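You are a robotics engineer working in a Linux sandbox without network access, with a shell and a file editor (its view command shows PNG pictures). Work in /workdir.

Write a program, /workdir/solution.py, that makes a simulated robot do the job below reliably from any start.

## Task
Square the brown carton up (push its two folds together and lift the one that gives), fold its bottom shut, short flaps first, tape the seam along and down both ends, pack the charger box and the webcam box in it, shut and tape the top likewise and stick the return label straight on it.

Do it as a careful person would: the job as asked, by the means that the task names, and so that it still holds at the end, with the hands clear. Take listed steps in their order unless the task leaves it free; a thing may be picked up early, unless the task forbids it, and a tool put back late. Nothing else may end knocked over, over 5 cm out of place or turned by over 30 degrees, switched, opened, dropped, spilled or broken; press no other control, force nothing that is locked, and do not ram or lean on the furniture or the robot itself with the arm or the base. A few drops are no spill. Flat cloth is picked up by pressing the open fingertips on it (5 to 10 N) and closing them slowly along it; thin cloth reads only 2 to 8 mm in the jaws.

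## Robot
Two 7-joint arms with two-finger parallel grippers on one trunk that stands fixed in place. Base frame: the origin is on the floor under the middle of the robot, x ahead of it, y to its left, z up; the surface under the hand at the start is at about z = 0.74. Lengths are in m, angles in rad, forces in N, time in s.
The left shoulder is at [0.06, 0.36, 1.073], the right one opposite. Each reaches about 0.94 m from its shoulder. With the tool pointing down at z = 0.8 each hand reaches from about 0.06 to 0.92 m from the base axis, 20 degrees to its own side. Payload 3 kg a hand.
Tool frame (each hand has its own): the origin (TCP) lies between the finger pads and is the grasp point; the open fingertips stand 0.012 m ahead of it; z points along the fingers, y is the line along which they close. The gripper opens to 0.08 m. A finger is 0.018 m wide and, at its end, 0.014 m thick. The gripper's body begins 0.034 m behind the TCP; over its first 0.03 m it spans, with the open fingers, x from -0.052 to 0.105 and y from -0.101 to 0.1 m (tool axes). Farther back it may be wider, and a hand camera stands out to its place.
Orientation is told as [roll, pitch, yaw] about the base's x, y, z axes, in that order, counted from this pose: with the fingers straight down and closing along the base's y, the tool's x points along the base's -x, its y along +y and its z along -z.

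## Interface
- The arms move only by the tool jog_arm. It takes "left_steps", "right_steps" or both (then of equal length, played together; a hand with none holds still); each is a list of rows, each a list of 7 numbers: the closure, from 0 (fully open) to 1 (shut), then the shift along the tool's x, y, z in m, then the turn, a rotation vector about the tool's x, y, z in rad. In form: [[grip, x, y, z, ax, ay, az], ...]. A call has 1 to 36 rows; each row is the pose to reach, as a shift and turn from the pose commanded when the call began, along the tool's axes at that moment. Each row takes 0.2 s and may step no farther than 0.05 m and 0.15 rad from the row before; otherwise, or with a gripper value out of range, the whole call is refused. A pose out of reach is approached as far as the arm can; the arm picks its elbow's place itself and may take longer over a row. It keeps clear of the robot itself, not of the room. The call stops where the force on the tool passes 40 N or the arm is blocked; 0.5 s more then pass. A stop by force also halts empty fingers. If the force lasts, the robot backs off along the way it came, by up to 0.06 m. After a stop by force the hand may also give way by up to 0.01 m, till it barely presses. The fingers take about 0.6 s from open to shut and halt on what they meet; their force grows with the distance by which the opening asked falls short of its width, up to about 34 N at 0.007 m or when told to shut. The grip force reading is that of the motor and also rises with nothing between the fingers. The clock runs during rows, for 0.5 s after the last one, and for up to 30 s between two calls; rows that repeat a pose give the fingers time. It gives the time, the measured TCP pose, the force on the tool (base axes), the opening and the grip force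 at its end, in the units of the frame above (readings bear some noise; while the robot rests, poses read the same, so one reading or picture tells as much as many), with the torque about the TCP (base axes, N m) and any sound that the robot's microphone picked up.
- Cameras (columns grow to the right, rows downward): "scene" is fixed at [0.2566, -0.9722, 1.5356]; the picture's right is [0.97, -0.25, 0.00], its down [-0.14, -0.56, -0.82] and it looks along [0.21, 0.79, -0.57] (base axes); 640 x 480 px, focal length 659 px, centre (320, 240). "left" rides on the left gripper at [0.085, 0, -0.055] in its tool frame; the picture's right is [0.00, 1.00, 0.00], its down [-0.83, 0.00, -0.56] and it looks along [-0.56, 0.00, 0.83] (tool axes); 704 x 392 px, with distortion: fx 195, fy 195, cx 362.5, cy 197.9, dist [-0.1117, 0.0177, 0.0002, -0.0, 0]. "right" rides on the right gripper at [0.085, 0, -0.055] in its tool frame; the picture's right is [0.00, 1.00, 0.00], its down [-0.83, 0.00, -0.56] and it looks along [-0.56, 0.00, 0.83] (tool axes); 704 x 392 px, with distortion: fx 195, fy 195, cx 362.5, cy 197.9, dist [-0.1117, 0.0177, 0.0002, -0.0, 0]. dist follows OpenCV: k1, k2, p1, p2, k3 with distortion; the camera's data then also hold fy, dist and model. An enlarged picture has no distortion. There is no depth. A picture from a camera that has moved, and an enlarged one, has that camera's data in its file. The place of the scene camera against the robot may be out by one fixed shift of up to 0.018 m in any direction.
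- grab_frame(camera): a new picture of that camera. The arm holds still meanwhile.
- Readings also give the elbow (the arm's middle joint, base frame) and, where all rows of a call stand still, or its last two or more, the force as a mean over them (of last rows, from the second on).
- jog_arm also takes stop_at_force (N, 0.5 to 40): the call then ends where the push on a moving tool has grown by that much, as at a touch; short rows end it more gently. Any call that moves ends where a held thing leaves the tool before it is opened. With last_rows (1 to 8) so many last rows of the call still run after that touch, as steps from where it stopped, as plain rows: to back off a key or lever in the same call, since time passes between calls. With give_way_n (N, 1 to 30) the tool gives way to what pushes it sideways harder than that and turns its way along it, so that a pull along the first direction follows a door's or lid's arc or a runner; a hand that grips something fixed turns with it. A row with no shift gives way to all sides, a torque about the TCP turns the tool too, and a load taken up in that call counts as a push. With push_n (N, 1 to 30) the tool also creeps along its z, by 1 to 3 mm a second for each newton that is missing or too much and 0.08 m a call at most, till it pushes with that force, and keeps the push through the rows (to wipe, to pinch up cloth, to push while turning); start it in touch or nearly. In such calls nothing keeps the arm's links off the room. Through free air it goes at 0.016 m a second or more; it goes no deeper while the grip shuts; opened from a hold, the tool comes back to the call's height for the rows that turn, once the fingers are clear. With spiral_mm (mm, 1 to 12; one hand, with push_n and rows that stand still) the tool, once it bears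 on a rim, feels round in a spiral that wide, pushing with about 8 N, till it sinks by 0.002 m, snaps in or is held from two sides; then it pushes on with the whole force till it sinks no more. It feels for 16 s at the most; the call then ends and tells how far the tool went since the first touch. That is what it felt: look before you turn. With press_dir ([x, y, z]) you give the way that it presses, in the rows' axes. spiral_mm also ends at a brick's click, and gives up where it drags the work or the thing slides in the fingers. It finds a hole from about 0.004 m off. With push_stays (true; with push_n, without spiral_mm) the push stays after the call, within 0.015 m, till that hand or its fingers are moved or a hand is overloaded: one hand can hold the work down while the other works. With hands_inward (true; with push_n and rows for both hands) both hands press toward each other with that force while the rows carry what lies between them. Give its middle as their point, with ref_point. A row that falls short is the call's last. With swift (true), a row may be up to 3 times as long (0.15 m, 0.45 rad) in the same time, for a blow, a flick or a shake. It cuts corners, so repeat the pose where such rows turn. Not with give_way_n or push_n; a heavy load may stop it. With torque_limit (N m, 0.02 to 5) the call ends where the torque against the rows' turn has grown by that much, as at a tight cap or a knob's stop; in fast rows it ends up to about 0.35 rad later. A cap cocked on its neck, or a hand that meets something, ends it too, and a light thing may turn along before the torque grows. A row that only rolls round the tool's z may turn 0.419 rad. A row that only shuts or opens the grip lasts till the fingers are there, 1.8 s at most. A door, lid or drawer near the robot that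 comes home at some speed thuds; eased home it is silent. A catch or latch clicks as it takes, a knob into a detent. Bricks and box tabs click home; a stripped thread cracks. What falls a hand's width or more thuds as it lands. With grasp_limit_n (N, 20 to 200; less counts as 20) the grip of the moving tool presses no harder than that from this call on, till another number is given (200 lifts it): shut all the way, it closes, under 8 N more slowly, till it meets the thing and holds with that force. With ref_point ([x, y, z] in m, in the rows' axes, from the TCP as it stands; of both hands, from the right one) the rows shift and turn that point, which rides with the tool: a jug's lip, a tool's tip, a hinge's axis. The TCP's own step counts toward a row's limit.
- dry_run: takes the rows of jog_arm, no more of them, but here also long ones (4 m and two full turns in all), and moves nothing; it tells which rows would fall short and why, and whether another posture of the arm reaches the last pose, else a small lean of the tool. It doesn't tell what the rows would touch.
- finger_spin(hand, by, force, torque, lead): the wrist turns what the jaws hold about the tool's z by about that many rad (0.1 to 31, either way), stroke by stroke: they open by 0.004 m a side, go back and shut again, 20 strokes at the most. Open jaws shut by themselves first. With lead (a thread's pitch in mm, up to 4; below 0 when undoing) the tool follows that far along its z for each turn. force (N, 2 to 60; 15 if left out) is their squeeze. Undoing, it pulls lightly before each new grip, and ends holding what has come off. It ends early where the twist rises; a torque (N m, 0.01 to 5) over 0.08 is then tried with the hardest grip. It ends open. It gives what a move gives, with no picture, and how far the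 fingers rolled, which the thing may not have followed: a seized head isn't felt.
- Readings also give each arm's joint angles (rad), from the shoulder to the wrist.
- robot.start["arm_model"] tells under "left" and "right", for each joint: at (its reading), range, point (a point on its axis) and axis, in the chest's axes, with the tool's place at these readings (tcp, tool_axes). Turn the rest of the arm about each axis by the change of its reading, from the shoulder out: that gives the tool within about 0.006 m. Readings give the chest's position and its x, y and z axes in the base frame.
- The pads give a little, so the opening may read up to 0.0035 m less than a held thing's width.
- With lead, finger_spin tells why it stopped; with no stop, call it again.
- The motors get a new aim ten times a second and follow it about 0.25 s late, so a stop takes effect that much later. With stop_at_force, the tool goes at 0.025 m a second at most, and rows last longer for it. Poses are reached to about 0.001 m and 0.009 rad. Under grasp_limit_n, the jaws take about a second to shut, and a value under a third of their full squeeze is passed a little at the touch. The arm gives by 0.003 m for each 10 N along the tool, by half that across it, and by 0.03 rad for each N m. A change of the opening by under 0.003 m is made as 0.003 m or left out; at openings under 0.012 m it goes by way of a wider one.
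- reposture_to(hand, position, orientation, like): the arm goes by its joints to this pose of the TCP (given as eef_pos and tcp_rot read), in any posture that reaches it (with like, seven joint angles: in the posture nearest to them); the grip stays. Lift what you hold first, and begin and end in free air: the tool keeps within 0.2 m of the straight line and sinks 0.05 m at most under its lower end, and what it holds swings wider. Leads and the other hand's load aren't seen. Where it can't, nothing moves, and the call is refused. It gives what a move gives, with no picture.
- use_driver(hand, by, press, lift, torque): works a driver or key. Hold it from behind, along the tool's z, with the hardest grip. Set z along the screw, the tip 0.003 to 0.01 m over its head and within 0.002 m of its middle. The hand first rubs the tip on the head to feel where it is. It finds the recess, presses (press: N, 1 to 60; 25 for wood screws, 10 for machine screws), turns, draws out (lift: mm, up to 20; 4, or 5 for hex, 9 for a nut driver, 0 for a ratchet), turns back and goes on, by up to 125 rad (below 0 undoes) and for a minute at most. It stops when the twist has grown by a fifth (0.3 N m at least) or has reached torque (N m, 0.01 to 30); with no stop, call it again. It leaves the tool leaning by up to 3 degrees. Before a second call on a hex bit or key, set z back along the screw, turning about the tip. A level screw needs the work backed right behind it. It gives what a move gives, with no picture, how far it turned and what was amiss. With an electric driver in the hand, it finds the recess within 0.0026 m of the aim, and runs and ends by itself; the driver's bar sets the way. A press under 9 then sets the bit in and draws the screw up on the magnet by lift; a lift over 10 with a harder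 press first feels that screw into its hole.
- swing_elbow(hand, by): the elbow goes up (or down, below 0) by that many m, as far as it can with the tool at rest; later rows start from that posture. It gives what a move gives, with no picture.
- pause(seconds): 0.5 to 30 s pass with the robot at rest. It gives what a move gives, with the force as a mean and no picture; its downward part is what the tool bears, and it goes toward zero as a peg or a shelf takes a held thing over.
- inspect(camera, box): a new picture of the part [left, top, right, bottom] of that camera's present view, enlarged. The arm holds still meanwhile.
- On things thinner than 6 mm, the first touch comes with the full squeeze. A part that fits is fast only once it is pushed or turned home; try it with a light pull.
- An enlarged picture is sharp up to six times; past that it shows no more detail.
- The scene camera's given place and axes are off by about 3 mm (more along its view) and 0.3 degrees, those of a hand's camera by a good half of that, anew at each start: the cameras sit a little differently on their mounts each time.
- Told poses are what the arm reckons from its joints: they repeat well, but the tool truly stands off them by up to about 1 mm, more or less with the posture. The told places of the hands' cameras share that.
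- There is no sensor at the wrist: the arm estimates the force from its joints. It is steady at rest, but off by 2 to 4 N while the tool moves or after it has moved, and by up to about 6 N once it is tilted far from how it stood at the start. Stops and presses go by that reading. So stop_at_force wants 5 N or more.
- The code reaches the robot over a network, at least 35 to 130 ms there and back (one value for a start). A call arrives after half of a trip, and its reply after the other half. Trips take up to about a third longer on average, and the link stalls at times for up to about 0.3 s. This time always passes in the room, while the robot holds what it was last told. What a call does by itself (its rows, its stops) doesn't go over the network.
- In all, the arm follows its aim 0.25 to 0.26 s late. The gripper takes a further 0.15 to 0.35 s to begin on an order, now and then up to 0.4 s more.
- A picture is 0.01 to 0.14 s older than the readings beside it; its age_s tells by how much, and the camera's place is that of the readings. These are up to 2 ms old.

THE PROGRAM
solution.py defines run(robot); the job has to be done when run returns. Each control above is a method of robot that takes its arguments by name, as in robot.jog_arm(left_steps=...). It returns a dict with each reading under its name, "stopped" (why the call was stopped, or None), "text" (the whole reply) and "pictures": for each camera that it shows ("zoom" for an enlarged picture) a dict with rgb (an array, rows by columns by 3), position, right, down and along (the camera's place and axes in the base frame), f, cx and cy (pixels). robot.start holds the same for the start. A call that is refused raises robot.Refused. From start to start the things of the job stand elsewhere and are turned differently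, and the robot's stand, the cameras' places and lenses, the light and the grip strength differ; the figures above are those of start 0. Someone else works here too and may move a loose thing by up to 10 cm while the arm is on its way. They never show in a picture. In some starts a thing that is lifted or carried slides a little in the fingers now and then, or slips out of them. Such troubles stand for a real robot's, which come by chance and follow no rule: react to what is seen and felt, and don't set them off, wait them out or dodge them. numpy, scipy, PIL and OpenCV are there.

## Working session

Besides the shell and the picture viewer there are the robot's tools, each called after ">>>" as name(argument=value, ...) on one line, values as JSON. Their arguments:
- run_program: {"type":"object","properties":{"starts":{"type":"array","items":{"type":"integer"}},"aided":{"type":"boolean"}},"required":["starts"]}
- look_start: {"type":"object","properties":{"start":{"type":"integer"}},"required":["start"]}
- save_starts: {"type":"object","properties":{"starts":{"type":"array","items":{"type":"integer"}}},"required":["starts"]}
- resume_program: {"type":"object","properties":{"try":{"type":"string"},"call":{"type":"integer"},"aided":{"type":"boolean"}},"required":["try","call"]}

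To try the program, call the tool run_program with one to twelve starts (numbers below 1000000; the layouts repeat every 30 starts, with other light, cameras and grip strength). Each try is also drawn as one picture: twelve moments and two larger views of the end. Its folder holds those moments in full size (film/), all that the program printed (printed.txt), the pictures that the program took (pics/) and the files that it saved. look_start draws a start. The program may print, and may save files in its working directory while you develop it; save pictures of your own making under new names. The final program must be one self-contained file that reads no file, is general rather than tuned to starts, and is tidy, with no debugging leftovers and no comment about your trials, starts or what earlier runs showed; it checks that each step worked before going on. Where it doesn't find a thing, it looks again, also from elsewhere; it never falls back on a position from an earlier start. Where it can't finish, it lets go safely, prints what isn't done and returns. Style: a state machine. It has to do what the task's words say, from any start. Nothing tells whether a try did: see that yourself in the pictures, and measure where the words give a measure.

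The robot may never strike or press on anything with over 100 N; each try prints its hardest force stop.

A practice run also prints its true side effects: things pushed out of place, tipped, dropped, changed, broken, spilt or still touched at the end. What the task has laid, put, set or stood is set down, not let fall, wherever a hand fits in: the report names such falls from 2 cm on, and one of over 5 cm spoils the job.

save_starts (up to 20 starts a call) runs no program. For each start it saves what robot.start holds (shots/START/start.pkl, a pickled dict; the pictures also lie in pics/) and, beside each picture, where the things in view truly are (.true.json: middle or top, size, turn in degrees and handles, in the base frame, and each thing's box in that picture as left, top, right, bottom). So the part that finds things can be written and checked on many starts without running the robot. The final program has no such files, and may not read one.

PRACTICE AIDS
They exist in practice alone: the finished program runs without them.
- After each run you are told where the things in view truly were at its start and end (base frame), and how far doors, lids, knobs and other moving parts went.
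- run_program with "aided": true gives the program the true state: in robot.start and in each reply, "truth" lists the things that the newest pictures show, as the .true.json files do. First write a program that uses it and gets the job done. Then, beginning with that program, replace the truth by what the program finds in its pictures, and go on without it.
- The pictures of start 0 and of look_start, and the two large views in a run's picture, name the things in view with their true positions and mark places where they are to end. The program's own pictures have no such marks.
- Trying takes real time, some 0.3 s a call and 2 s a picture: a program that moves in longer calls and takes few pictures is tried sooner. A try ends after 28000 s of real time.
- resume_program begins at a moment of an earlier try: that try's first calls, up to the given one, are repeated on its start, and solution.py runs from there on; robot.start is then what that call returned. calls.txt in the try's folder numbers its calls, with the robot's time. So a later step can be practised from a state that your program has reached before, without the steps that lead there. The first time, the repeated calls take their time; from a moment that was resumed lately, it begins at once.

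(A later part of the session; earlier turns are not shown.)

```bash
cd /workdir; sed -n 1,430p src/h_job.py
```

```text
# ---------------------------------------------------------------- the job

GUN_LEEWAY = 0.035
LYING_SHIFT = -0.028
TRIES = 6
STEPS = ('square the carton', 'fold the bottom', 'tape the bottom', *(f'pack the {name}' for name in PARCELS),
         'fold the top', 'tape the top', 'put the tape gun back', 'stick the label')

# Something for the arms to do, by any one of its options, with the carton at a (place, size)
Demand = namedtuple('Demand', 'options closure carton touched gun weight', defaults=[('carton',), False, 1.0])


class Job:
    """The state machine. Each state returns the next one, or raises Trouble.

    After trouble the hands are got clear, and the job goes on in the state that was named as the fallback.
    """

    def __init__(self, robot):
        self.rig = Rig(robot)
        self.planner = Planner(robot.start)
        self.world = World()
        self.done = set()
        self.fallback = None
        self.load = None
        self.upright = False
        self.gun_home = None
        self.gun_grip = GUN_GRIP
        self.label_side = None
        self.packing = None
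        self.work_place = None

    def run(self, state):
        setbacks = Counter()
        while state:
            self.fallback, name = state, (state.__name__, len(self.to_do))
            try:
                state = state()
            except Trouble as trouble:
                print(f'{state.__name__}: {trouble}')
                setbacks[name] += 1
                self.get_clear()
                state = self.fallback if setbacks[name] < TRIES else None
        self.leave()
        print('Not done: ' + ', '.join(self.to_do) if self.to_do else 'Done.')

    @property
    def to_do(self):
        return [step for step in STEPS if step not in self.done]

    @property
    def side(self):
        return 'top' if self.upright else 'bottom'

    @property
    def crease(self):
        return UPRIGHT if self.upright else BOTTOM_UP

    @property
    def top(self):
        return LID if self.upright else BOTTOM

    @property
    def parcel(self):
        """The box that is to be packed next."""
        return next((name for name in PARCELS if f'pack the {name}' in self.to_do), None)

    # ------------------------------------------------------------ letting go

    def holds(self, name):
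        hand, low, high = ('right', 0.015, 0.028) if name == 'tape gun' else ('left', 0.028, 0.062)
        return self.load == name and low < self.rig.width(hand) < high

    def get_clear(self):
        """Sets the carton down if it is carried, and lifts the hands off whatever they touch."""
        rig = self.rig
        if self.load == 'carton':
            rig.move(raised(rig.aim, -0.12), stride=0.005, stop_at_force=8)
            apart = 0.02 * unit(rig.aim['left'].p - rig.aim['right'].p)
            rig.move([dict(rig.aim)] * 3, closure=0.4)
            rig.move({hand: rig.aim[hand].shifted(side * apart) for hand, side in HANDS.items()}, stride=0.005)
        if self.load != 'label' and not self.holds(self.load):
            self.load = None
        for hand, loads in (('left', ('label', *PARCELS)), ('right', ('tape gun',))):
            if self.load not in loads and rig.closure[hand] > 0.75:
                rig.move([{hand: rig.aim[hand]}] * 3, closure=0.3)
        rig.move({hand: pose.shifted(np.clip(TABLE_Z + 0.5 - pose.p[2], 0, 0.14) * Z)
                  for hand, pose in rig.aim.items()}, stride=0.015)

    def leave(self):
        """Puts down what is still held, and takes the hands away."""
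        try:
            if self.holds('tape gun'):
                self.put_gun_back()
            elif self.parcel and self.holds(self.parcel):
                self.put_box_back()
            self.shape_hands(0)
            self.travel(self.planner.parked)
        except Trouble as trouble:
            print(f'leave: {trouble}')
            self.get_clear()

    # ------------------------------------------------------------ looking

    def look(self, hands=HANDS, at_gun=False):
        """Takes new views, in which the arms and the held gun count for nothing. The gun blinds the right camera."""
        postures, tools = self.rig.postures, {hand: hand_balls(self.rig.width(hand)) for hand in HANDS}
        if self.load == 'tape gun' and not at_gun:
            hands = ['left']
            tools['right'] = np.vstack([tools['right'], gun_balls(self.gun_grip)])
        balls = [self.planner.arms[hand].balls(postures[hand], tools[hand]) for hand in HANDS]
        arms = [np.concatenate(part) for part in zip(*balls)]
        self.world.views = {hand: View(self.rig.picture(hand), arms) for hand in hands}

    def look_from(self, *lookouts):
        self.shape_hands(0, gun=self.load == 'tape gun')
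        self.approach({index: [lookout] for index, lookout in enumerate(lookouts)}, self.scene(), 0.3)
        self.look()

    def find(self, name, *forms):
        """Finds a thing in the newest views, or else from other places."""
        for index in range(len(LOOKOUTS) + 1):
            if index:
                self.look_from(*LOOKOUTS[index - 1:], *LOOKOUTS[:index - 1])
            if self.world.spy(name, *forms):
                return self.world.places[name]
        raise Trouble(f'the {name} was not found')

    def look_round(self, *forms):
        """Looks at the whole table anew. Tells which of the forms (expected place, shape) the carton has."""
        self.look_from(*LOOKOUTS)
        self.find('carton', *forms)
        for name in list(self.world.places):
            if name not in ('table', 'leaflet', 'carton'):
                self.world.spy(name)
        return next(index for index, (_, shape) in enumerate(forms) if shape is self.world.shapes['carton'])

    # ------------------------------------------------------------ getting there

    def shape_hands(self, closure, gun=False):
        """Tells the planner how wide the hands will be, and whether the gun is held."""
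        self.planner.tool_balls = dict.fromkeys(HANDS, hand_balls(0.08 * (1 - closure)))
        if gun:
            self.planner.tool_balls['right'] = np.vstack([hand_balls(0.02), gun_balls(self.gun_grip)])

    def scene(self, *touched, carton=None):
        """The obstacles; what a hand holds is none."""
        blocks = {key: block for key, block in self.world.blocks(carton).items()
                  if key[0] != self.load or key[0] == 'label'}
        return Scene({key: block for key, block in blocks.items() if key[0] not in touched},
                     {key: block for key, block in blocks.items() if key[0] in touched})

    def best(self, options, scene, enough, least=0.0, breadth=QUICK):
        """The option (a list of steps) with the best plan, as its key and that plan."""
        best = (None, Plan(-3.0, None, 'no way'))
        for key, steps in options.items():
            plan = self.planner.rate(steps, scene, self.planner.parked, least, breadth)
            if plan.merit > best[1].merit:
                best, least = (key, plan), max(least, plan.merit)
            if plan.merit > enough:
                break
        return best

    def travel(self, goals):
        """Takes the arms by their joints to the goal postures, with room for a held gun or label to droop."""
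        scene = self.scene()
        if self.load == 'tape gun':
            scene.avoided['table', 1] = Block.on(spot(0, 0, 0), (0.2, -1, 0), (1.2, 1, 0.07))
        elif self.load == 'label':
            self.planner.tool_balls['left'] = np.vstack([hand_balls(0), LABEL_BALLS])
        for _ in range(3):
            merit, legs = self.planner.route(goals, scene, self.rig.postures)
            if merit < 0:
                raise Trouble('there is no clear way for the arms')
            arrived = all(self.swing(hand, posture) for hand, passing in legs for posture in passing)
            if arrived and all(np.abs(self.rig.postures[hand] - goal).max() < 0.15 for hand, goal in goals.items()):
                return
        if not arrived:
            raise Trouble('the arms did not get there')

    def swing(self, hand, goal):
        """Moves an arm straight by its joints, or else only its hand along that way. Tells whether the hand arrived."""
        arm, start = self.planner.arms[hand], self.rig.postures[hand]
        way = np.linspace(start, goal, 1 + 4 * math.ceil(np.abs(goal - start).max() / 0.7))
        for index in range(4, len(way), 4):
            if not self.rig.repose(hand, arm.pose(way[index]), way[index]):
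                return not self.rig.move([{hand: arm.pose(posture)} for posture in way[index - 3:]])
        return True

    def approach(self, options, scene, enough=0.75):
        """Brings the hands to the first step of the best option, and gives its key."""
        key, plan = self.best(options, scene, enough)
        if plan.merit < 0.15:
            key, plan = self.best(options, scene, enough, breadth=THOROUGH)
        if plan.merit < 0:
            raise Trouble(f'the arms have no room ({plan.why})')
        entries = {hand: self.planner.entry(hand, goal, self.scene()) for hand, goal in plan.postures.items()}
        self.travel(entries)
        self.rig.go(options[key][0])
        return key

    def can_follow(self, steps):
        """Whether the arms get through the steps from the postures that they have now."""
        fine = subdivide([self.rig.aim, *steps], 0.04, 0.17)
        return all(len(self.planner.arms[hand].follow(self.rig.postures[hand][None], [step[hand] for step in fine]))
                   for hand in steps[0])

    def hover(self, name, options, closure, touched=()):
        """Comes over a thing for the best of options(place), until it is seen to lie there still.

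        Gives its place and the key of the option. The plan is made anew, twice at most, if it no longer fits.
        """
        for attempt in range(5):
            place = self.world.places[name]
            self.shape_hands(closure, gun=self.load == 'tape gun')
            key = self.approach(options(place), self.scene(name, *touched))
            hands = list(options(place)[key][0])
            self.rig.grip(closure, *hands)
            self.look(hands)
            aims = dict(self.rig.aim)
            found = self.find(name)
            far, angle = found.gap_to(place)
            if far < 0.015 and angle < 0.1 and all(aims[hand] is self.rig.aim[hand] for hand in HANDS):
                if attempt >= 2 or key in options(found) and self.can_follow(options(found)[key]):
                    return found, key
        raise Trouble(f'the {name} does not stay where it was seen')

    def squeeze(self, step, gap, inward, force, stride):
        """Closes the hands in on the carton, from a gap, till they press with that force. Gives the gap then."""
        def pressure():
            return (self.rig.force('left') - self.rig.force('right')) @ inward / 2
        free = pressure()
        self.rig.go(step(gap), stride=0.004)
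        while pressure() - free < force:
            gap -= stride
            if gap < -0.02:
                raise Trouble('the carton is not between the hands')
            self.rig.go(step(gap))
        return gap

    # ------------------------------------------------------------ choosing places

    def places_by(self, candidates, half, least_room, demands, enough, name='carton'):
        """The first of the candidate places that is good enough, else the best; gives its merit too.

        demands(place) yields what the arms have to do there.
        """
        best = (-1.0, None)
        for place in candidates:
            others, inset = self.world.room(place, half, name)
            merit = 20 * (inset - least_room[1]) + 0.3
            if others < least_room[0] or inset < least_room[1] or merit <= best[0]:
                continue
            for demand in demands(place):
                merit = min(merit, self.merit(demand, best[0]))
                if merit <= max(best[0], 0):
                    break
            best = max(best, (merit, place), key=lambda option: option[0])
            if best[0] >= enough:
                break
        return best

    def merit(self, demand, least=0.0, breadth=QUICK):
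        self.shape_hands(demand.closure, demand.gun)
        scene = self.scene(*demand.touched, carton=demand.carton)
        _, plan = self.best(demand.options, scene, 0.6 / demand.weight, max(least, 0) / demand.weight, breadth)
        return demand.weight * plan.merit

    def open_places(self):
        """Places well out on the table, where the hands can roll the carton between them."""
        table = self.world.places['table']
        places = [table @ straight(x, y, yaw) for x in (-0.15, -0.11, -0.07, -0.04)
                  for y in (-0.08, -0.04, 0, 0.04, 0.08) for yaw in {0, round(-table.yaw / 2)}]
        return sorted(places, key=lambda place: np.linalg.norm(place.p[:2] - (0.47, -0.13)) + abs(place.yaw) / 500)

    def turning(self, turnovers, *moves):
        """The demand to turn the carton over from start to end, for any one of the moves (start, end)."""
        clear = [(start, end) for start, end in moves
                 if min(self.world.room(start.toward(end, share), (SIDE, END))[0] for share in (0.3, 0.6, 1)) > 0.005]
        return Demand({(way, index): way.outline(*move) for index, move in enumerate(clear) for way in turnovers}, 0.55,
                      (moves[0][0], (SIDE, END, turnovers[0].tops[0])))

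    def landing(self, turnovers):
        """Where to set the carton down after turning it: at the work place if possible. Gives merit and place."""
        start = self.world.places['carton']
        shifts = itertools.product((-0.03, 0, 0.03), np.arange(-0.024, 0.03, 0.012), (-8, 0, 8))
        places = [self.work_place, *self.open_places()[:14], *self.world.slides('carton', (SIDE, END), shifts)]
        return self.places_by(places, (SIDE, END), (0.01, -0.005), lambda end: [self.turning(turnovers, (start, end))],
                              0.5)

    def squaring_place(self):
        """The nearest place where the hands fit beside the flat carton, and its merit."""
        shifts = itertools.product(np.arange(-0.075, 0.11, 0.025), np.arange(-0.06, 0.07, 0.01), range(-24, 25, 8))

        def demands(place):
            lying = place @ straight(0, LYING_SHIFT)
            yield Demand({0: along(place, squaring())}, 0.6, (place, FLAT), ('carton', 'table'))
            yield self.turning(STANDING_UP, *((lying, end) for end in [lying, *self.open_places()[:3]]))
        return self.places_by(self.world.slides('carton', FLAT, shifts), FLAT, (0.002, -0.04), demands, 0.4)

    def gun_demands(self, place):
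        """To tape the carton at that place, and to fetch the gun beside it."""
        carton = place, (SIDE, END, self.crease + 0.055)
        yield Demand({0: along(place, taping(self.top, self.gun_grip))}, 0.35, carton, ('carton', 'tape gun'), gun=True)
        if self.load != 'tape gun':
            yield Demand({0: along(self.world.places['tape gun'], taking_gun())}, 0.3, carton, ('tape gun', 'table'),
                         weight=1.5)

    def can_tape(self):
        demands = self.gun_demands(self.world.places['carton'])
        return all(self.merit(demand, breadth=THOROUGH) > 0.03 for demand in demands)

    def working_place(self):
        """A place where the flaps can be folded and taped, and its merit."""
        world, crease = self.world, self.crease
        places = [world.places['table'] @ straight(x, y, yaw) for x in (-0.19, -0.173, -0.155, -0.13)
                  for y in np.arange(-0.15, 0.12, 0.035) for yaw in (10, 0, -8, -16, -24, -32, -40)]
        places.sort(key=lambda place: np.linalg.norm(place.p[:2] - (0.39, -0.16)) + abs(place.yaw + 20) / 250)

        def demands(place):
            carton = place, (SIDE, END, crease + 0.055)
            yield from self.gun_demands(place)
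            yield Demand(short_options(place, crease), 0, carton)
            yield Demand(long_options(place, crease, self.upright), 1, carton)
            if self.upright:
                yield Demand(spreading_options(place), 1, carton)
                yield Demand(labelling_options(place, 1), 1, carton)
            else:
                yield self.turning(shifting(BOTTOM), (place, place))
        return self.places_by(places, (SIDE, END), (0.03, -0.02), demands, 0.5)

    def taking_place(self):
        """The nearest place where the hand fits round the next box, and its merit."""
        name, start = self.parcel, self.world.places[self.parcel]
        half = vec(*PARCELS[name].size) / 2
        shifts = itertools.product(np.arange(-0.1, 0.11, 0.025), np.arange(-0.1, 0.11, 0.025), (-40, -20, 0, 20, 40))

        def demands(place):
            yield Demand(self.roomy_packing_options(place), 0.08, None, (name, 'table', 'carton'))
            if start.gap_to(place) > (1e-6, 1e-6):
                yield Demand(self.drawing_options(start, place), 0.7, None, (name,), weight=2.0)
        least_room = np.minimum(self.world.room(start, half, name), 0.001) - 0.001
        return self.places_by(self.world.slides(name, half, shifts), half, least_room, demands, 0.3, name)

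    def choose_work_place(self):
        merit, self.work_place = self.working_place()
        if merit <= 0:
            raise Trouble('there is no place to work on the carton')

    # ------------------------------------------------------------ states: erecting the carton

    def survey(self):
        self.look_from(*LOOKOUTS)
        self.world.places.clear()
        for name in self.world.shapes:
            self.find(name)
        return self.make_room

    def make_room(self):
        """Slides the flat carton aside if the hands would not fit beside it."""
        rig, start = self.rig, self.world.places['carton']
        merit, place = self.squaring_place()
        if not self.gun_home and (merit < 0.35 or self.working_place()[0] < 0.35):
            return self.move_gun_aside
        if merit <= 0:
            self.fallback = self.survey
            raise Trouble('there is no room beside the carton')
        far, angle = place.gap_to(start)
        if far > 0.001 or angle > 0.01:
            start, _ = self.hover('carton', lambda at: {0: [placed(at, on_flat(0.18)), placed(at, on_flat(0.01)),
                                                            placed(place, on_flat(0.01))]}, 0.6, ['table'])
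            rig.go(placed(start, on_flat(0.03)))
            rig.go(placed(start, on_flat(0.005)), stride=0.005)
            rig.go([placed(start.toward(place, share), on_flat(0.005)) for share in (0.25, 0.5, 0.75, 1)], stride=0.008)
            rig.go(placed(place, on_flat(0.1)), stride=0.02)
            self.world.places['carton'] = place
        return self.square

    def move_gun_aside(self):
        start = self.world.places['tape gun'] if self.holds('tape gun') else self.grasp_gun()
        end = self.beside_home(GUN_LEEWAY)
        self.rig.go([placed(at, {'right': GUN_GRIP.shifted(0.004 * Z)}) for at in (start, end)], stride=0.006)
        self.release_gun(end)
        return self.stand_up if 'square the carton' in self.done else self.make_room

    def square(self):
        """Pushes the two folds together, lifts the one that gives, and holds the walls past square till they stay."""
        rig = self.rig
        self.fallback = self.make_room
        place, _ = self.hover('carton', lambda at: {0: along(at, squaring())}, 0.6, ['table'])
        self.fallback = self.check_square
        rig.go(placed(place, raised(on_folds(0, gap=0.007), 0.07)))
        rig.go(placed(place, on_folds(0, gap=0.007)), stride=0.005, stop_at_force=15)
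        gap = self.squeeze(lambda gap: placed(place, on_folds(0, gap=gap)), -0.002, place.R[:, 1], 23, 0.001)
        rig.go(along(place, opening((4, 6, 9, 12, 16, *range(20, 131, 5)), gap)), stride=0.007)
        rig.wait(20)
        rig.go(along(place, letting_down(gap)), stride=0.007)
        left, right = (place.inverse() @ rig.aim[hand] for hand in HANDS)
        rig.go(placed(place, {'left': left.shifted(0.01 * Y)}), stride=0.002)
        rig.go(along(place, [{'left': left.shifted(vec(0, 0.03, 0.06)), 'right': right.shifted(vec(0, -0.01, 0.01))},
                             {'left': left.shifted(vec(0, 0.07, 0.23)), 'right': right.shifted(vec(0, -0.04, 0.1))}]))
        self.world.expect_carton(place @ straight(0, LYING_SHIFT), lying(90))
        return self.check_square

    def check_square(self):
        world, place = self.world, self.world.places['carton']
        self.done.discard('square the carton')
        self.look_round((place, lying(90)), (place @ straight(0, WIDTH / 2), lying(20)))
        angle = world.extras['carton'][0]
        if angle < 70:
            self.fallback = self.flatten
            raise Trouble(f'the walls stand at {angle:.0f} degrees')
        self.done.add('square the carton')
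        return self.stand_up

    def flatten(self):
        """Presses the carton flat again if it is half open, for a new attempt."""
        rig, place, angle = self.rig, self.world.places['carton'], self.world.extras['carton'][0]
        self.fallback = self.check_square
        if angle > 6:
            place, _ = self.hover('carton', lambda at: {0: along(at, flattening(angle))}, 0.6, ['table'])
            _, near, *down, away = along(place, flattening(angle))
            rig.go(near)
            rig.move(down, stride=0.005, stop_at_force=15)
            rig.wait(15)
            rig.go(away)
        self.world.expect_carton(place @ straight(0, -WIDTH / 2), FLAT_CARTON)
        return self.make_room
```

```bash
cd /workdir; sed -n 430,851p src/h_job.py
```

```text
        return self.make_room

    def turn(self, turnovers, merit, end):
        """Clamps the carton by its end walls, turns it and sets it down at the end place."""
        rig = self.rig
        if merit <= 0:
            raise Trouble('there is no room to turn the carton')
        start, way = self.hover('carton', lambda at: {way: way.outline(at, end) for way in turnovers}, 0.55)
        rig.go(placed(start, way.taking(0.02)), stride=0.02, stop_at_force=15)
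        self.load = 'carton'
        gap = self.squeeze(lambda gap: placed(start, way.taking(gap)), 0.0, start.R[:, 1], 11, 0.0015)
        rig.go(way.way(start, end, gap), stride=0.015, turn=0.09)
        rig.go(placed(end, way.leaving(gap)), stride=0.003)
        rig.go(placed(end, way.leaving(0.02)), stride=0.005)
        self.load = None
        self.world.places['carton'] = end
        rig.go(way.outline(start, end)[-1])
        return end

    def stand_up(self):
        """Stands the tube on its top flaps."""
        self.fallback = self.check_standing
        self.choose_work_place()
        landing = self.landing(STANDING_UP)
        if landing[0] < 0.25 and not self.gun_home:
            return self.move_gun_aside
        self.world.expect_carton(self.turn(STANDING_UP, *landing), standing(False, UNFOLDED, UNFOLDED))
        return self.check_standing

    def check_standing(self):
        place = self.world.places['carton']
        if self.look_round((place, standing(False, UNFOLDED, UNFOLDED)), (place, lying(90))):
            self.fallback = self.check_square
            raise Trouble('the carton still lies on its side')
        return self.carry

    def turn_over(self):
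        """Turns the carton onto its taped bottom."""
        self.fallback = self.check_upright
        self.upright = True
        self.choose_work_place()
        start = self.world.places['carton']
        landing = self.landing(TURNING_OVER)
        if landing[0] < 0.35:
            def demands(place):
                yield self.turning(TURNING_OVER, (place, place))
                yield self.turning(shifting(BOTTOM), (start, place))
            stage = self.places_by(self.open_places(), (SIDE, END), (0.03, 0.0), demands, 0.5)
            if stage[0] > landing[0] + 0.1:
                self.turn(shifting(BOTTOM), *stage)
                landing = self.landing(TURNING_OVER)
        self.world.expect_carton(self.turn(TURNING_OVER, *landing), standing(True, UNFOLDED, UNFOLDED))
        return self.check_upright

    def check_upright(self):
        place = self.world.places['carton']
        self.look_round((place, standing(True, UNFOLDED, UNFOLDED)))
        place = self.world.places['carton']
        if self.world.share('tape', place @ plate(-0.015, 0.015, -0.09, 0.09, BOTTOM)) > 0.4:
            self.upright, self.fallback = False, self.turn_over
            self.world.expect_carton(place, standing(False, TAPED, TAPED))
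            raise Trouble('the taped bottom is still on top')
        return self.carry

    def carry(self):
        """Takes the carton by its short flaps to the work place."""
        rig, end = self.rig, self.work_place
        far, angle = end.gap_to(self.world.places['carton'])
        if far > 0.01 or angle > 0.05:
            start, _ = self.hover('carton', lambda at: {0: carrying(self.crease, at, end)}, 0.4)
            steps = carrying(self.crease, start, end)
            rig.go(steps[1], stride=0.02)
            rig.grip(1, *HANDS)
            if min(rig.width(hand) for hand in HANDS) < 0.0012:
                raise Trouble('a short flap is not between the fingers')
            rig.go(steps[2:-1], stride=0.015, turn=0.06)
            rig.grip(0.4, *HANDS)
            rig.go(steps[-1])
            self.world.places['carton'] = end
        return self.spread if self.upright else self.fold_short

    # ------------------------------------------------------------ states: flaps

    def flap_angles(self, place, long, short):
        """Looks at the upper flaps: gives the angles of the two long ones."""
        self.world.expect_carton(place, standing(self.upright, long, short))
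        self.look()
        self.find('carton')
        return self.world.extras['carton'][:2]

    def spread(self):
        rig = self.rig
        place, near = self.hover('carton', spreading_options, 1)
        steps = along(place, spreading(near))
        rig.go(steps[1], stride=0.02)
        rig.go(steps[2:-3], stride=0.008)
        rig.wait(6)
        rig.go(steps[-3:], stride=0.015)
        if max(self.flap_angles(place, SPREAD, UNFOLDED)) > -25:
            raise Trouble('a long flap does not stay spread')
        return self.free_box

    def fold_short(self):
        rig, crease = self.rig, self.crease
        place, lean = self.hover('carton', lambda at: short_options(at, crease), 0)
        steps = short_options(place, crease)[lean]
        rig.go(steps[1], stride=0.02)
        rig.go(steps[2:-3], stride=0.008)
        rig.wait(15)
        rig.go(steps[-3], stride=0.008)
        rig.go(steps[-2:])
        self.world.expect_carton(place, standing(self.upright, SPREAD if self.upright else UNFOLDED, LEVEL))
        return self.fold_long

    def fold_long(self):
        rig, crease = self.rig, self.crease
        place, near = self.hover('carton', lambda at: long_options(at, crease, self.upright), 1)
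        steps = long_options(place, crease, self.upright)[near]
        rig.go(steps[1], stride=0.02)
        if rig.move(steps[2:-5], stride=0.008, stop_at_force=20):
            self.fallback = self.fold_short
            raise Trouble('the short flaps are in the way of the long ones')
        rig.go(steps[-5:-3], stride=0.008)
        rig.wait(10)
        rig.go(steps[-3:], stride=0.015)
        if min(self.flap_angles(place, SPRUNG, LEVEL)) < 38:
            raise Trouble('a long flap has sprung back too far')
        self.done.add(f'fold the {self.side}')
        return self.take_gun

    # ------------------------------------------------------------ states: tape

    def grasp_gun(self):
        rig = self.rig
        place, _ = self.hover('tape gun', lambda at: {0: along(at, taking_gun())}, 0.3, ['table'])
        _, near, grip = along(place, taking_gun())
        rig.go(near)
        rig.go(grip, stride=0.008, stop_at_force=12)
        rig.grip(1, 'right')
        self.load, self.gun_grip = 'tape gun', GUN_GRIP
        if not self.holds('tape gun'):
            raise Trouble('the tape gun was not gripped')
        self.gun_home = self.gun_home or place
        return place

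    def lift_gun(self, place):
        """Lifts the gun, and lays it down again if its handle slides down in the fingers and so looks narrower."""
        def seating():
            self.look(['right'], at_gun=True)
            return self.world.share('handle', self.rig.pose('right') @ GUN_GRIP.inverse() @ HANDLE_END)
        over, near, _ = along(place, taking_gun())
        gripped = seating()
        for step in (near, over):
            self.rig.go(step, stride=0.015)
            if seating() < 0.7 * gripped:
                self.rig.move(near, stride=0.005, stop_at_force=10)
                self.release_gun(place)
                raise Trouble('the tape gun slid in the fingers')

    def release_gun(self, place):
        over, near, grip = along(place, taking_gun(self.gun_grip))
        self.rig.move(grip, stride=0.005, stop_at_force=10)
        self.rig.grip(0.3, 'right')
        self.load, self.gun_grip, self.world.places['tape gun'] = None, GUN_GRIP, place
        self.rig.go([near, over])

    def beside_home(self, by):
        """The gun's own place, moved that far toward the table's right edge if there is room."""
        table = self.world.places['table']
        return self.gun_home.shifted(-np.clip((table.inverse() @ self.gun_home.p)[1] + 0.355, 0, by) * table.R[:, 1])

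    def take_gun(self):
        taped = f'tape the {self.side}' in self.done
        if not self.holds('tape gun'):
            if not taped and not self.can_tape():
                return self.bring_back
            self.lift_gun(self.grasp_gun())
        return self.put_gun_back if taped else self.check_grip

    def bring_back(self):
        """Moves the carton, its flaps folded, from where it has strayed to a place where it can be taped."""
        ways = shifting(self.top)
        self.choose_work_place()
        self.turn(ways, self.merit(self.turning(ways, (self.world.places['carton'], self.work_place))), self.work_place)
        self.look_round((self.work_place, self.world.shapes['carton']))
        if not self.can_tape():
            raise Trouble('the carton has not reached the work place')
        return self.take_gun

    def check_grip(self):
        """Measures how the gun sits in the fingers and, with the same camera, where the seam is."""
        self.fallback = self.take_gun
        options = showing_options(self.world.places['carton'], self.top)
        self.shape_hands(0, gun=True)
        _, over_carton = options[self.approach(options, self.scene())]
        self.rig.grip(0, 'left')
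        self.look(['left'], at_gun=True)
        self.world.classify()
        slip, share = locate_held_gun(self.world.views['left'], self.rig.pose('right') @ GUN_GRIP.inverse())
        if share < 0.35:
            self.fallback = self.put_gun_back
            raise Trouble('the tape gun does not sit in the fingers as it should')
        self.gun_grip = slip.inverse() @ GUN_GRIP
        self.rig.go(over_carton)
        self.look()
        self.find('carton')
        if not self.can_tape():
            self.fallback = self.put_gun_back
            raise Trouble('the carton cannot be taped where it stands')
        return self.tape

    def tape(self):
        rig, top, place = self.rig, self.top, self.world.places['carton']
        self.fallback = self.take_gun
        self.shape_hands(0.35, gun=True)
        self.approach({0: along(place, taping(top, self.gun_grip))}, self.scene('carton'))
        rig.grip(0.35, 'left')
        self.look()
        far, angle = self.find('carton').gap_to(place)
        if far > 0.02 or angle > 0.08:
            raise Trouble('the carton has been moved')
        stroke = TapeStroke(rig, place, top, self.gun_grip)
        stroke.run()
        self.world.expect_carton(stroke.place, standing(self.upright, TAPED, TAPED))
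        self.done.add(f'tape the {self.side}')
        return self.put_gun_back

    def put_gun_back(self):
        self.fallback = self.take_gun
        self.shape_hands(0.35, gun=True)
        leeways = (0, GUN_LEEWAY / 2, GUN_LEEWAY) if self.upright else (GUN_LEEWAY, 0)
        options = {by: along(self.beside_home(by), taking_gun(self.gun_grip)) for by in leeways}
        leeway = self.approach(options, self.scene('table', 'tape gun'), 0.25)
        self.rig.go(options[leeway][1])
        self.release_gun(self.beside_home(leeway))
        self.look(['right'])
        far, angle = self.find('tape gun').gap_to(self.gun_home)
        if far > 0.047 or angle > 0.35:
            raise Trouble('the tape gun does not lie in its place')
        if f'tape the {self.side}' not in self.done:
            return self.take_gun
        if self.upright:
            self.done.add('put the tape gun back')
        return self.check_tape

    def check_tape(self):
        self.hover('carton', lambda at: {turn: [placed(at, over_ends(self.top, turn))] for turn in (0, 20, -20)}, 0)
        if not self.world.taped(self.top):
            self.done -= {f'tape the {self.side}', 'put the tape gun back'}
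            self.fallback = self.take_gun
            raise Trouble('the tape does not cover the seam and both ends')
        return self.take_label if self.upright else self.turn_over

    # ------------------------------------------------------------ states: packing

    def packing_options(self, place):
        box, carton = PARCELS[self.parcel], self.world.places['carton']
        return {(turn, facing): box.packing(place, turn, carton, facing) for facing in (-1, 1) for turn in (0, 180)}

    def roomy_packing_options(self, place):
        """Those in which the hand keeps off the carton as it takes the box."""
        carton, balls = self.world.blocks()['carton', 0], hand_balls(0.08)
        return {key: steps for key, steps in self.packing_options(place).items()
                if carton.clearance(steps[1]['left'] @ balls[:, :3], balls[:, 3]) > 0.012}

    def drawing_options(self, start, end):
        return {turn: PARCELS[self.parcel].drawing(start, end, turn) for turn in range(0, 360, 45)}

    def free_box(self):
        """Draws the next box away from its neighbours if the hand would not fit round it."""
        rig, name = self.rig, self.parcel
        merit, end = self.taking_place()
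        if merit <= 0:
            self.fallback = self.check_box
            raise Trouble(f'there is no room round the {name}')
        if self.world.places[name].gap_to(end) > (1e-6, 1e-6):
            start, turn = self.hover(name, lambda at: self.drawing_options(at, end), 0.7)
            _, near, *drawn, away = self.drawing_options(start, end)[turn]
            rig.go(near)
            rig.go(drawn, stride=0.005, turn=0.04)
            rig.go(away, stride=0.02)
            self.world.places[name] = end
        return self.take_box

    def take_box(self):
        rig, name = self.rig, self.parcel
        self.fallback = self.check_box
        place, self.packing = self.hover(name, self.roomy_packing_options, 0.08, ['table', 'carton'])
        _, take, lifted, over, leave = self.packing_options(place)[self.packing]
        rig.go(raised(take, 0.04))
        rig.go(take, stride=0.008, stop_at_force=12)
        rig.grip(1, 'left')
        self.load = name
        if not self.holds(name):
            raise Trouble(f'the {name} was not gripped')
        rig.go(raised(take, 0.03), stride=0.01)
        rig.go(lifted)
        return self.stow_box

    def stow_box(self):
        rig, name = self.rig, self.parcel
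        self.fallback = self.check_box
        *_, over, leave = self.packing_options(self.world.places[name])[self.packing]
        rig.go(over)
        self.look(['right'])
        if self.world.has_moved('carton'):
            raise Trouble('the carton has been moved')
        rig.go(raised(leave, 0.03), stride=0.015)
        rig.move(leave, stride=0.004, stop_at_force=12)
        rig.grip(0.1, 'left')
        self.load = None
        rig.go(over, stride=0.02)
        return self.check_box

    def check_box(self):
        """Sees whether the box has ended up in the carton. If it is in the hand still, it is put back first."""
        world, name = self.world, self.parcel
        if self.holds(name):
            self.put_box_back()
        self.look_round((world.places['carton'], world.shapes['carton']))
        if world.share(PARCELS[name].shaded, world.places['carton'] @ plate(-0.06, 0.06, -0.095, 0.095, 0.1)) < 0.05:
            self.fallback = self.free_box
            raise Trouble(f'the {name} is not in the carton')
        del world.places[name]
        self.done.add(f'pack the {name}')
        return self.free_box if self.parcel else self.fold_short

    def put_box_back(self):
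        _, take, lifted, _, _ = self.packing_options(self.world.places[self.parcel])[self.packing]
        self.rig.go(lifted)
        self.rig.move(take, stride=0.005, stop_at_force=7)
        self.rig.grip(0.08, 'left')
        self.load = None
        self.rig.go(lifted)

    # ------------------------------------------------------------ states: label

    def take_label(self):
        rig = self.rig
        place, self.label_side = self.hover('label', peeling_options, 0.62, ['table'])
        steps = along(place, peeling(self.label_side))
        rig.go(steps[1], stride=0.02)
        rig.go(steps[2], stride=0.01)
        rig.go([raised(steps[2], 0.004)] * 4, closure=1)
        self.load = 'label'
        rig.move(steps[3:], stride=0.006)
        self.look(['left'])
        if self.world.share('white', place @ LABEL_FACE) > 0.3:
            self.load = None
            raise Trouble('the label is still on the feeder')
        self.world.shapes['label'] = FEEDER
        return self.stick_label

    def stick_label(self):
        rig, side = self.rig, self.label_side
        place, across = self.hover('carton', lambda at: labelling_options(at, side), 1)
        twist, clearness = locate_held_label(self.world.views['right'], rig.pose('left'))
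        if clearness > 0.55 and abs(twist) > 5:
            place, across = self.hover('carton', lambda at: labelling_options(at, side, twist), 1)
        else:
            twist = 0.0
        *lay, press, slide_off, away = labelling_options(place, side, twist)[across]
        rig.go(lay[1], stride=0.015)
        rig.go(lay[2:], stride=0.005)
        rig.move(press, stride=0.002, stop_at_force=15)
        rig.grip(0.85, 'left')
        self.load = None
        rig.go(slide_off, stride=0.004)
        rig.go(away, stride=0.015)
        self.fallback = self.check_label
        for closure in (1, 0.5):
            rig.go([placed(place, {'right': dabbing(across, -0.048, 0.02, 5)})] * 4, closure=closure)
            for where in np.linspace(-0.048, 0.048, 6):
                rig.move(along(place, smoothing(across, where)), stride=0.004, turn=0.05)
        rig.go(raised({'right': rig.aim['right']}, 0.1))
        return self.check_label

    def check_label(self):
        self.look_from(*LOOKOUTS)
        self.find('carton')
        turn = self.world.label_on_lid()
        if turn is None:
            self.fallback = self.stick_label
            raise Trouble('the label is not on the lid')
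        if abs(turn) > 8:
            self.fallback = None
            raise Trouble(f'the label is stuck on {turn:.0f} degrees askew')
        self.done.add('stick the label')
        return None


def along(place, steps):
    return [placed(place, step) for step in steps]


def short_options(place, crease):
    return {lean: along(place, short_fold(crease, lean)) for lean in (0, 15)}


def long_options(place, crease, spread):
    return {near: along(place, long_fold(crease, spread, near)) for near in HANDS}


def showing_options(place, top):
    return {way: along(place, showing_gun(top, *way)) for way in ((-0.12, 60), (-0.08, 45), (-0.12, 30), (-0.02, 30))}


def spreading_options(place):
    return {near: along(place, spreading(near)) for near in HANDS}


def peeling_options(place):
    return {side: along(place, peeling(side)) for side in (1, -1)}


def labelling_options(place, side, twist=0.0):
    return {across: along(place, labelling(across, side, twist)) for across in (0.031, -0.031)}


def run(robot):
    job = Job(robot)
    job.run(job.survey)
```

```bash
cd /workdir; cat src/c_plan.py; cat src/e_rig.py
```

```text
# ---------------------------------------------------------------- planning

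Plan = namedtuple('Plan', 'merit postures why')
Scene = namedtuple('Scene', 'avoided touched')
MAST = Block.on(spot(0, 0, 0), (-0.03, -0.03, 0.2), (0.03, 0.03, 0.65))
QUICK, THOROUGH = 80, 600  # the number of postures from which a search starts


class Planner:
    """Rates paths by how far they keep the arms from joint limits, obstacles and each other.

    A merit of 0 means touching; it nears 1 as all margins grow. A scene names the blocks that are avoided
    altogether, and those that the hands may touch and only the links have to stay clear of.
    """

    def __init__(self, start):
        self.arms = {hand: Arm(hand, start) for hand in HANDS}
        self.tool_balls = dict.fromkeys(HANDS, hand_balls(0.08))
        self.random = np.random.default_rng(0)
        self.parked = {hand: arm.solve(vec(0, -0.6, 0, 2.4, 0, 1.2, 0)[None],
                                       Pose(vec(0.4, 0.47 * HANDS[hand], 1.17), DOWN), 20)[0][0]
                       for hand, arm in self.arms.items()}

    def balls(self, hand, q):
        return self.arms[hand].balls(q, self.tool_balls[hand])

    @staticmethod
    def margins(balls, scene):
        """Clearances by name, in units of what counts as comfortable."""
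        def part(which):
            return balls[0][..., which, :], balls[1][which]
        margins = {'own arm': ball_gap(part(UPPER_ARM), part(WRIST_ON)) / 0.04}
        for name, block in scene.avoided.items():
            margins[name] = np.minimum(block.clearance(*part(LINKS)) / 0.04, block.clearance(*part(HAND)) / block.berth)
        for name, block in scene.touched.items():
            margins[name] = block.clearance(*part(LINKS)) / 0.04
        return margins

    def choices(self, hand, poses, scene, posture, breadth):
        """The better ways for one arm to follow the poses, as (merit, cost, start posture, balls, tightest margin)."""
        arm = self.arms[hand]
        paths = arm.follow(arm.postures(poses[0], breadth), poses)
        if not len(paths):
            return []
        centres, radii = self.balls(hand, paths)
        margins = {**self.margins((centres, radii), scene), 'joint limit': arm.slack(paths) / 0.25,
                   'singularity': (arm.agility(paths) - 0.01) / 0.04}
        margins = {name: margin.min(1) for name, margin in margins.items()}
        merits = np.tanh(np.min(list(margins.values()), 0))
        costs = 0.03 * np.abs(paths[..., [2, 4]]).mean((1, 2)) + 0.01 * np.abs(paths[:, 0] - posture).max(1)
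        return [(merits[i], costs[i], paths[i, 0], (centres[i], radii),
                 f'{hand} {min(margins, key=lambda name: margins[name][i])}') for i in np.argsort(costs - merits)[:10]]

    def hand_merit(self, hand, poses, scene):
        """How clear the hand itself keeps of the blocks, whatever the posture, and of which it is least clear."""
        balls = self.tool_balls[hand]
        centres = np.array([pose @ balls[:, :3] for pose in poses])
        merits = [(math.tanh(block.clearance(centres, balls[:, 3]).min() / block.berth), f'{hand} {name}')
                  for name, block in scene.avoided.items()]
        return min(merits, default=(1.0, hand))

    def rate(self, steps, scene, postures, least, breadth):
        """The best start postures for the steps. An arm that takes no part stays in the given posture.

        No postures are sought where the merit cannot reach `least`.
        """
        fine = steps[:1] + subdivide(steps, 0.04, 0.17)
        merit, why = min(self.hand_merit(hand, [step[hand] for step in fine], scene) for hand in steps[0])
        if merit < least:
            return Plan(min(merit, -0.01), None, why)
        choices = {}
        for hand in HANDS:
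            if hand in steps[0]:
                choices[hand] = self.choices(hand, [step[hand] for step in fine], scene, postures[hand], breadth)
            else:
                choices[hand] = [(1.0, 0.0, postures[hand], self.balls(hand, postures[hand]), '')]
            if not choices[hand]:
                return Plan(-1.0, None, f'{hand} reach')
            merit, why = max((choice[0], choice[4]) for choice in choices[hand])
            if merit < least:
                return Plan(min(merit, -0.01), None, why)
        best = Plan(-2.0, None, '')
        for left, right in itertools.product(*choices.values()):
            if min(left[0], right[0]) > best.merit:
                apart = math.tanh(ball_gap(left[3], right[3]).min() / 0.03)
                merit, why = min((left[0], left[4]), (right[0], right[4]), (apart, 'other arm'))
                merit = min(merit, 0.8 * merit + 0.1 * (left[0] + right[0])) - abs(merit) * (left[1] + right[1])
                best = max(best, Plan(merit, {'left': left[2], 'right': right[2]}, why), key=lambda plan: plan.merit)
        return best

    def entry(self, hand, goal, scene):
        """A posture from which a sideways jog ends in the goal, if that is too near the base axis to be gone to."""
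        arm, q = self.arms[hand], goal
        for shift in np.arange(0.02, 0.3, 0.02):
            if arm.off_axis(q) > 0.075:
                return q
            q = arm.solve(q[None], arm.pose(goal).shifted(shift * HANDS[hand] * Y), 3)[0][0]
            if min(*self.margins(self.balls(hand, q), scene).values(), arm.slack(q) / 0.1) < 0.3:
                break
        return goal

    def leg(self, hand, goal, scene, postures):
        """A way by the joints for one arm: its merit and the postures to pass."""
        arm, start = self.arms[hand], postures[hand]
        other = next(self.balls(name, postures[name]) for name in HANDS if name != hand)
        shares = np.linspace(0, 1, 24)[:, None]
        vias = ((start + goal) / 2)[None]
        for spread in (0.3, 0.6, None):
            paths = np.concatenate([start + (vias[:, None] - start) * shares,
                                    vias[:, None] + (goal - vias[:, None]) * shares], 1)
            balls = self.balls(hand, paths)
            mast = 0.25 + np.maximum(MAST.clearance(*balls) / 0.06 + 0.3, 0)
            ease = np.tanh(np.min([*self.margins(balls, scene).values(), ball_gap(balls, other) / 0.04, mast], 0))
            lengths = np.linalg.norm(np.diff(paths, axis=1), axis=2).sum(1)
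            best = np.argmax(ease.min(1) + 0.3 * ease.mean(1) - 0.03 * lengths)
            ends = min(ease[best, 0], ease[best, -1], 0.8)
            if spread is None or ease[best].min() > ends - 0.05:
                merit = ease[best].min() if ends < 0 else min(1.0, (ease[best].min() + 0.05) / (ends + 0.05))
                return merit, [vias[best], goal]
            middles = np.repeat([vias[best], (start + goal) / 2, self.parked[hand]], 25, 0)
            drawn = np.clip(middles + self.random.normal(0, spread, middles.shape), arm.low + 0.1, arm.high - 0.1)
            vias = np.vstack([vias[best], drawn])

    def route(self, goals, scene, postures):
        """Legs (hand, postures to pass) that bring both arms to their goals, one arm at a time, and their merit."""
        moving = [(hand, goal) for hand, goal in goals.items() if np.abs(goal - postures[hand]).max() > 0.01]
        orders = [moving, moving[::-1]][:len(moving)]
        orders += [[(hand, self.parked[hand]), *(move for move in moving if move[0] != hand), (hand, goals[hand])]
                   for hand in HANDS]
        orders += [[*self.parked.items(), *goals.items()]]
        best = (-2.0, [])
        for order in orders if moving else [[]]:
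            merit, legs, now = 1.0, [], dict(postures)
            for hand, goal in order:
                if merit > best[0]:
                    ease, passing = self.leg(hand, goal, scene, now)
                    merit, now[hand] = min(merit, ease), goal
                    legs.append((hand, passing))
            best = max(best, (merit, legs), key=lambda way: way[0])
            if best[0] > 0.8:
                break
        return best

# ---------------------------------------------------------------- the robot

class Trouble(Exception):
    """A step did not work out."""


class Rig:
    """The robot with its newest readings and the poses it was last told; moves are given in the base frame."""

    def __init__(self, robot):
        self.robot = robot
        self.readings = dict(robot.start)
        self.aim = {hand: self.pose(hand) for hand in HANDS}
        self.closure = dict.fromkeys(HANDS, 0.0)
        self.sounds = []

    def call(self, control, **arguments):
        reply = getattr(self.robot, control)(**arguments)
        self.readings.update(reply)
        self.sounds += re.findall(r'\w+', str(reply.get('heard') or ''))
        return reply

    def pose(self, hand):
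        turn = Rotation.from_euler('xyz', self.readings[hand + '_tcp_rot']).as_matrix()
        return Pose(vec(*self.readings[hand + '_eef_pos']), turn @ DOWN)

    def force(self, hand):
        return vec(*self.readings[hand + '_wrist_force'])

    def width(self, hand):
        return self.readings[hand + '_width']

    @property
    def postures(self):
        return {hand: vec(*self.readings[hand + '_joint angles']) for hand in HANDS}

    def move(self, steps, stride=0.03, turn=0.12, closure=None, **options):
        """Takes the hands through the steps ({hand: pose}, one or a list). Gives why it was stopped, if it was."""
        steps = [steps] if isinstance(steps, dict) else list(steps)
        if closure is not None:
            self.closure.update(dict.fromkeys(steps[0], closure))
        fine = subdivide([self.aim, *steps], stride, turn)
        while fine:
            count = next((i for i, step in enumerate(fine[:36])
                          if any(self.aim[hand].gap_to(pose)[1] > 1.3 for hand, pose in step.items())), 36)
            batch, fine = fine[:count], fine[count:]
            rows = {hand + '_steps': [self.row(hand, step[hand]) for step in batch] for hand in batch[0]}
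            try:
                stopped = self.call('jog_arm', **rows, **options)['stopped']
            except self.robot.Refused as refusal:
                return str(refusal)
            self.aim.update(batch[-1])
            if not stopped and any(pose.gap_to(self.pose(hand))[0] > 0.02 for hand, pose in batch[-1].items()):
                stopped = 'a hand fell short of its aim'
            if stopped:
                self.aim = {hand: self.pose(hand) for hand in HANDS}
                return stopped
        return None

    def row(self, hand, pose):
        change = self.aim[hand].inverse() @ pose
        return [self.closure[hand], *change.p.tolist(), *Rotation.from_matrix(change.R).as_rotvec().tolist()]

    def go(self, steps, **options):
        """A move that is not meant to be stopped."""
        stopped = self.move(steps, **options)
        if stopped:
            raise Trouble(f'a move was stopped: {stopped}')

    def grip(self, closure, *hands):
        self.go([{hand: self.aim[hand] for hand in hands}] * 3, closure=closure)

    def wait(self, seconds):
        self.call('pause', seconds=seconds)

    def repose(self, hand, pose, like):
        """Goes by the joints to a pose, in the posture nearest to the given one. Tells whether the robot took it on."""
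        try:
            stopped = self.call('reposture_to', hand=hand, position=pose.p.tolist(), like=like.tolist(),
                                orientation=Rotation.from_matrix(pose.R @ DOWN).as_euler('xyz').tolist())['stopped']
        except self.robot.Refused:
            return False
        self.aim[hand] = pose
        if stopped:
            self.aim = {hand: self.pose(hand) for hand in HANDS}
            raise Trouble(f'a change of posture was stopped: {stopped}')
        return True

    def picture(self, camera):
        return self.call('grab_frame', camera=camera)['pictures'][camera]
```

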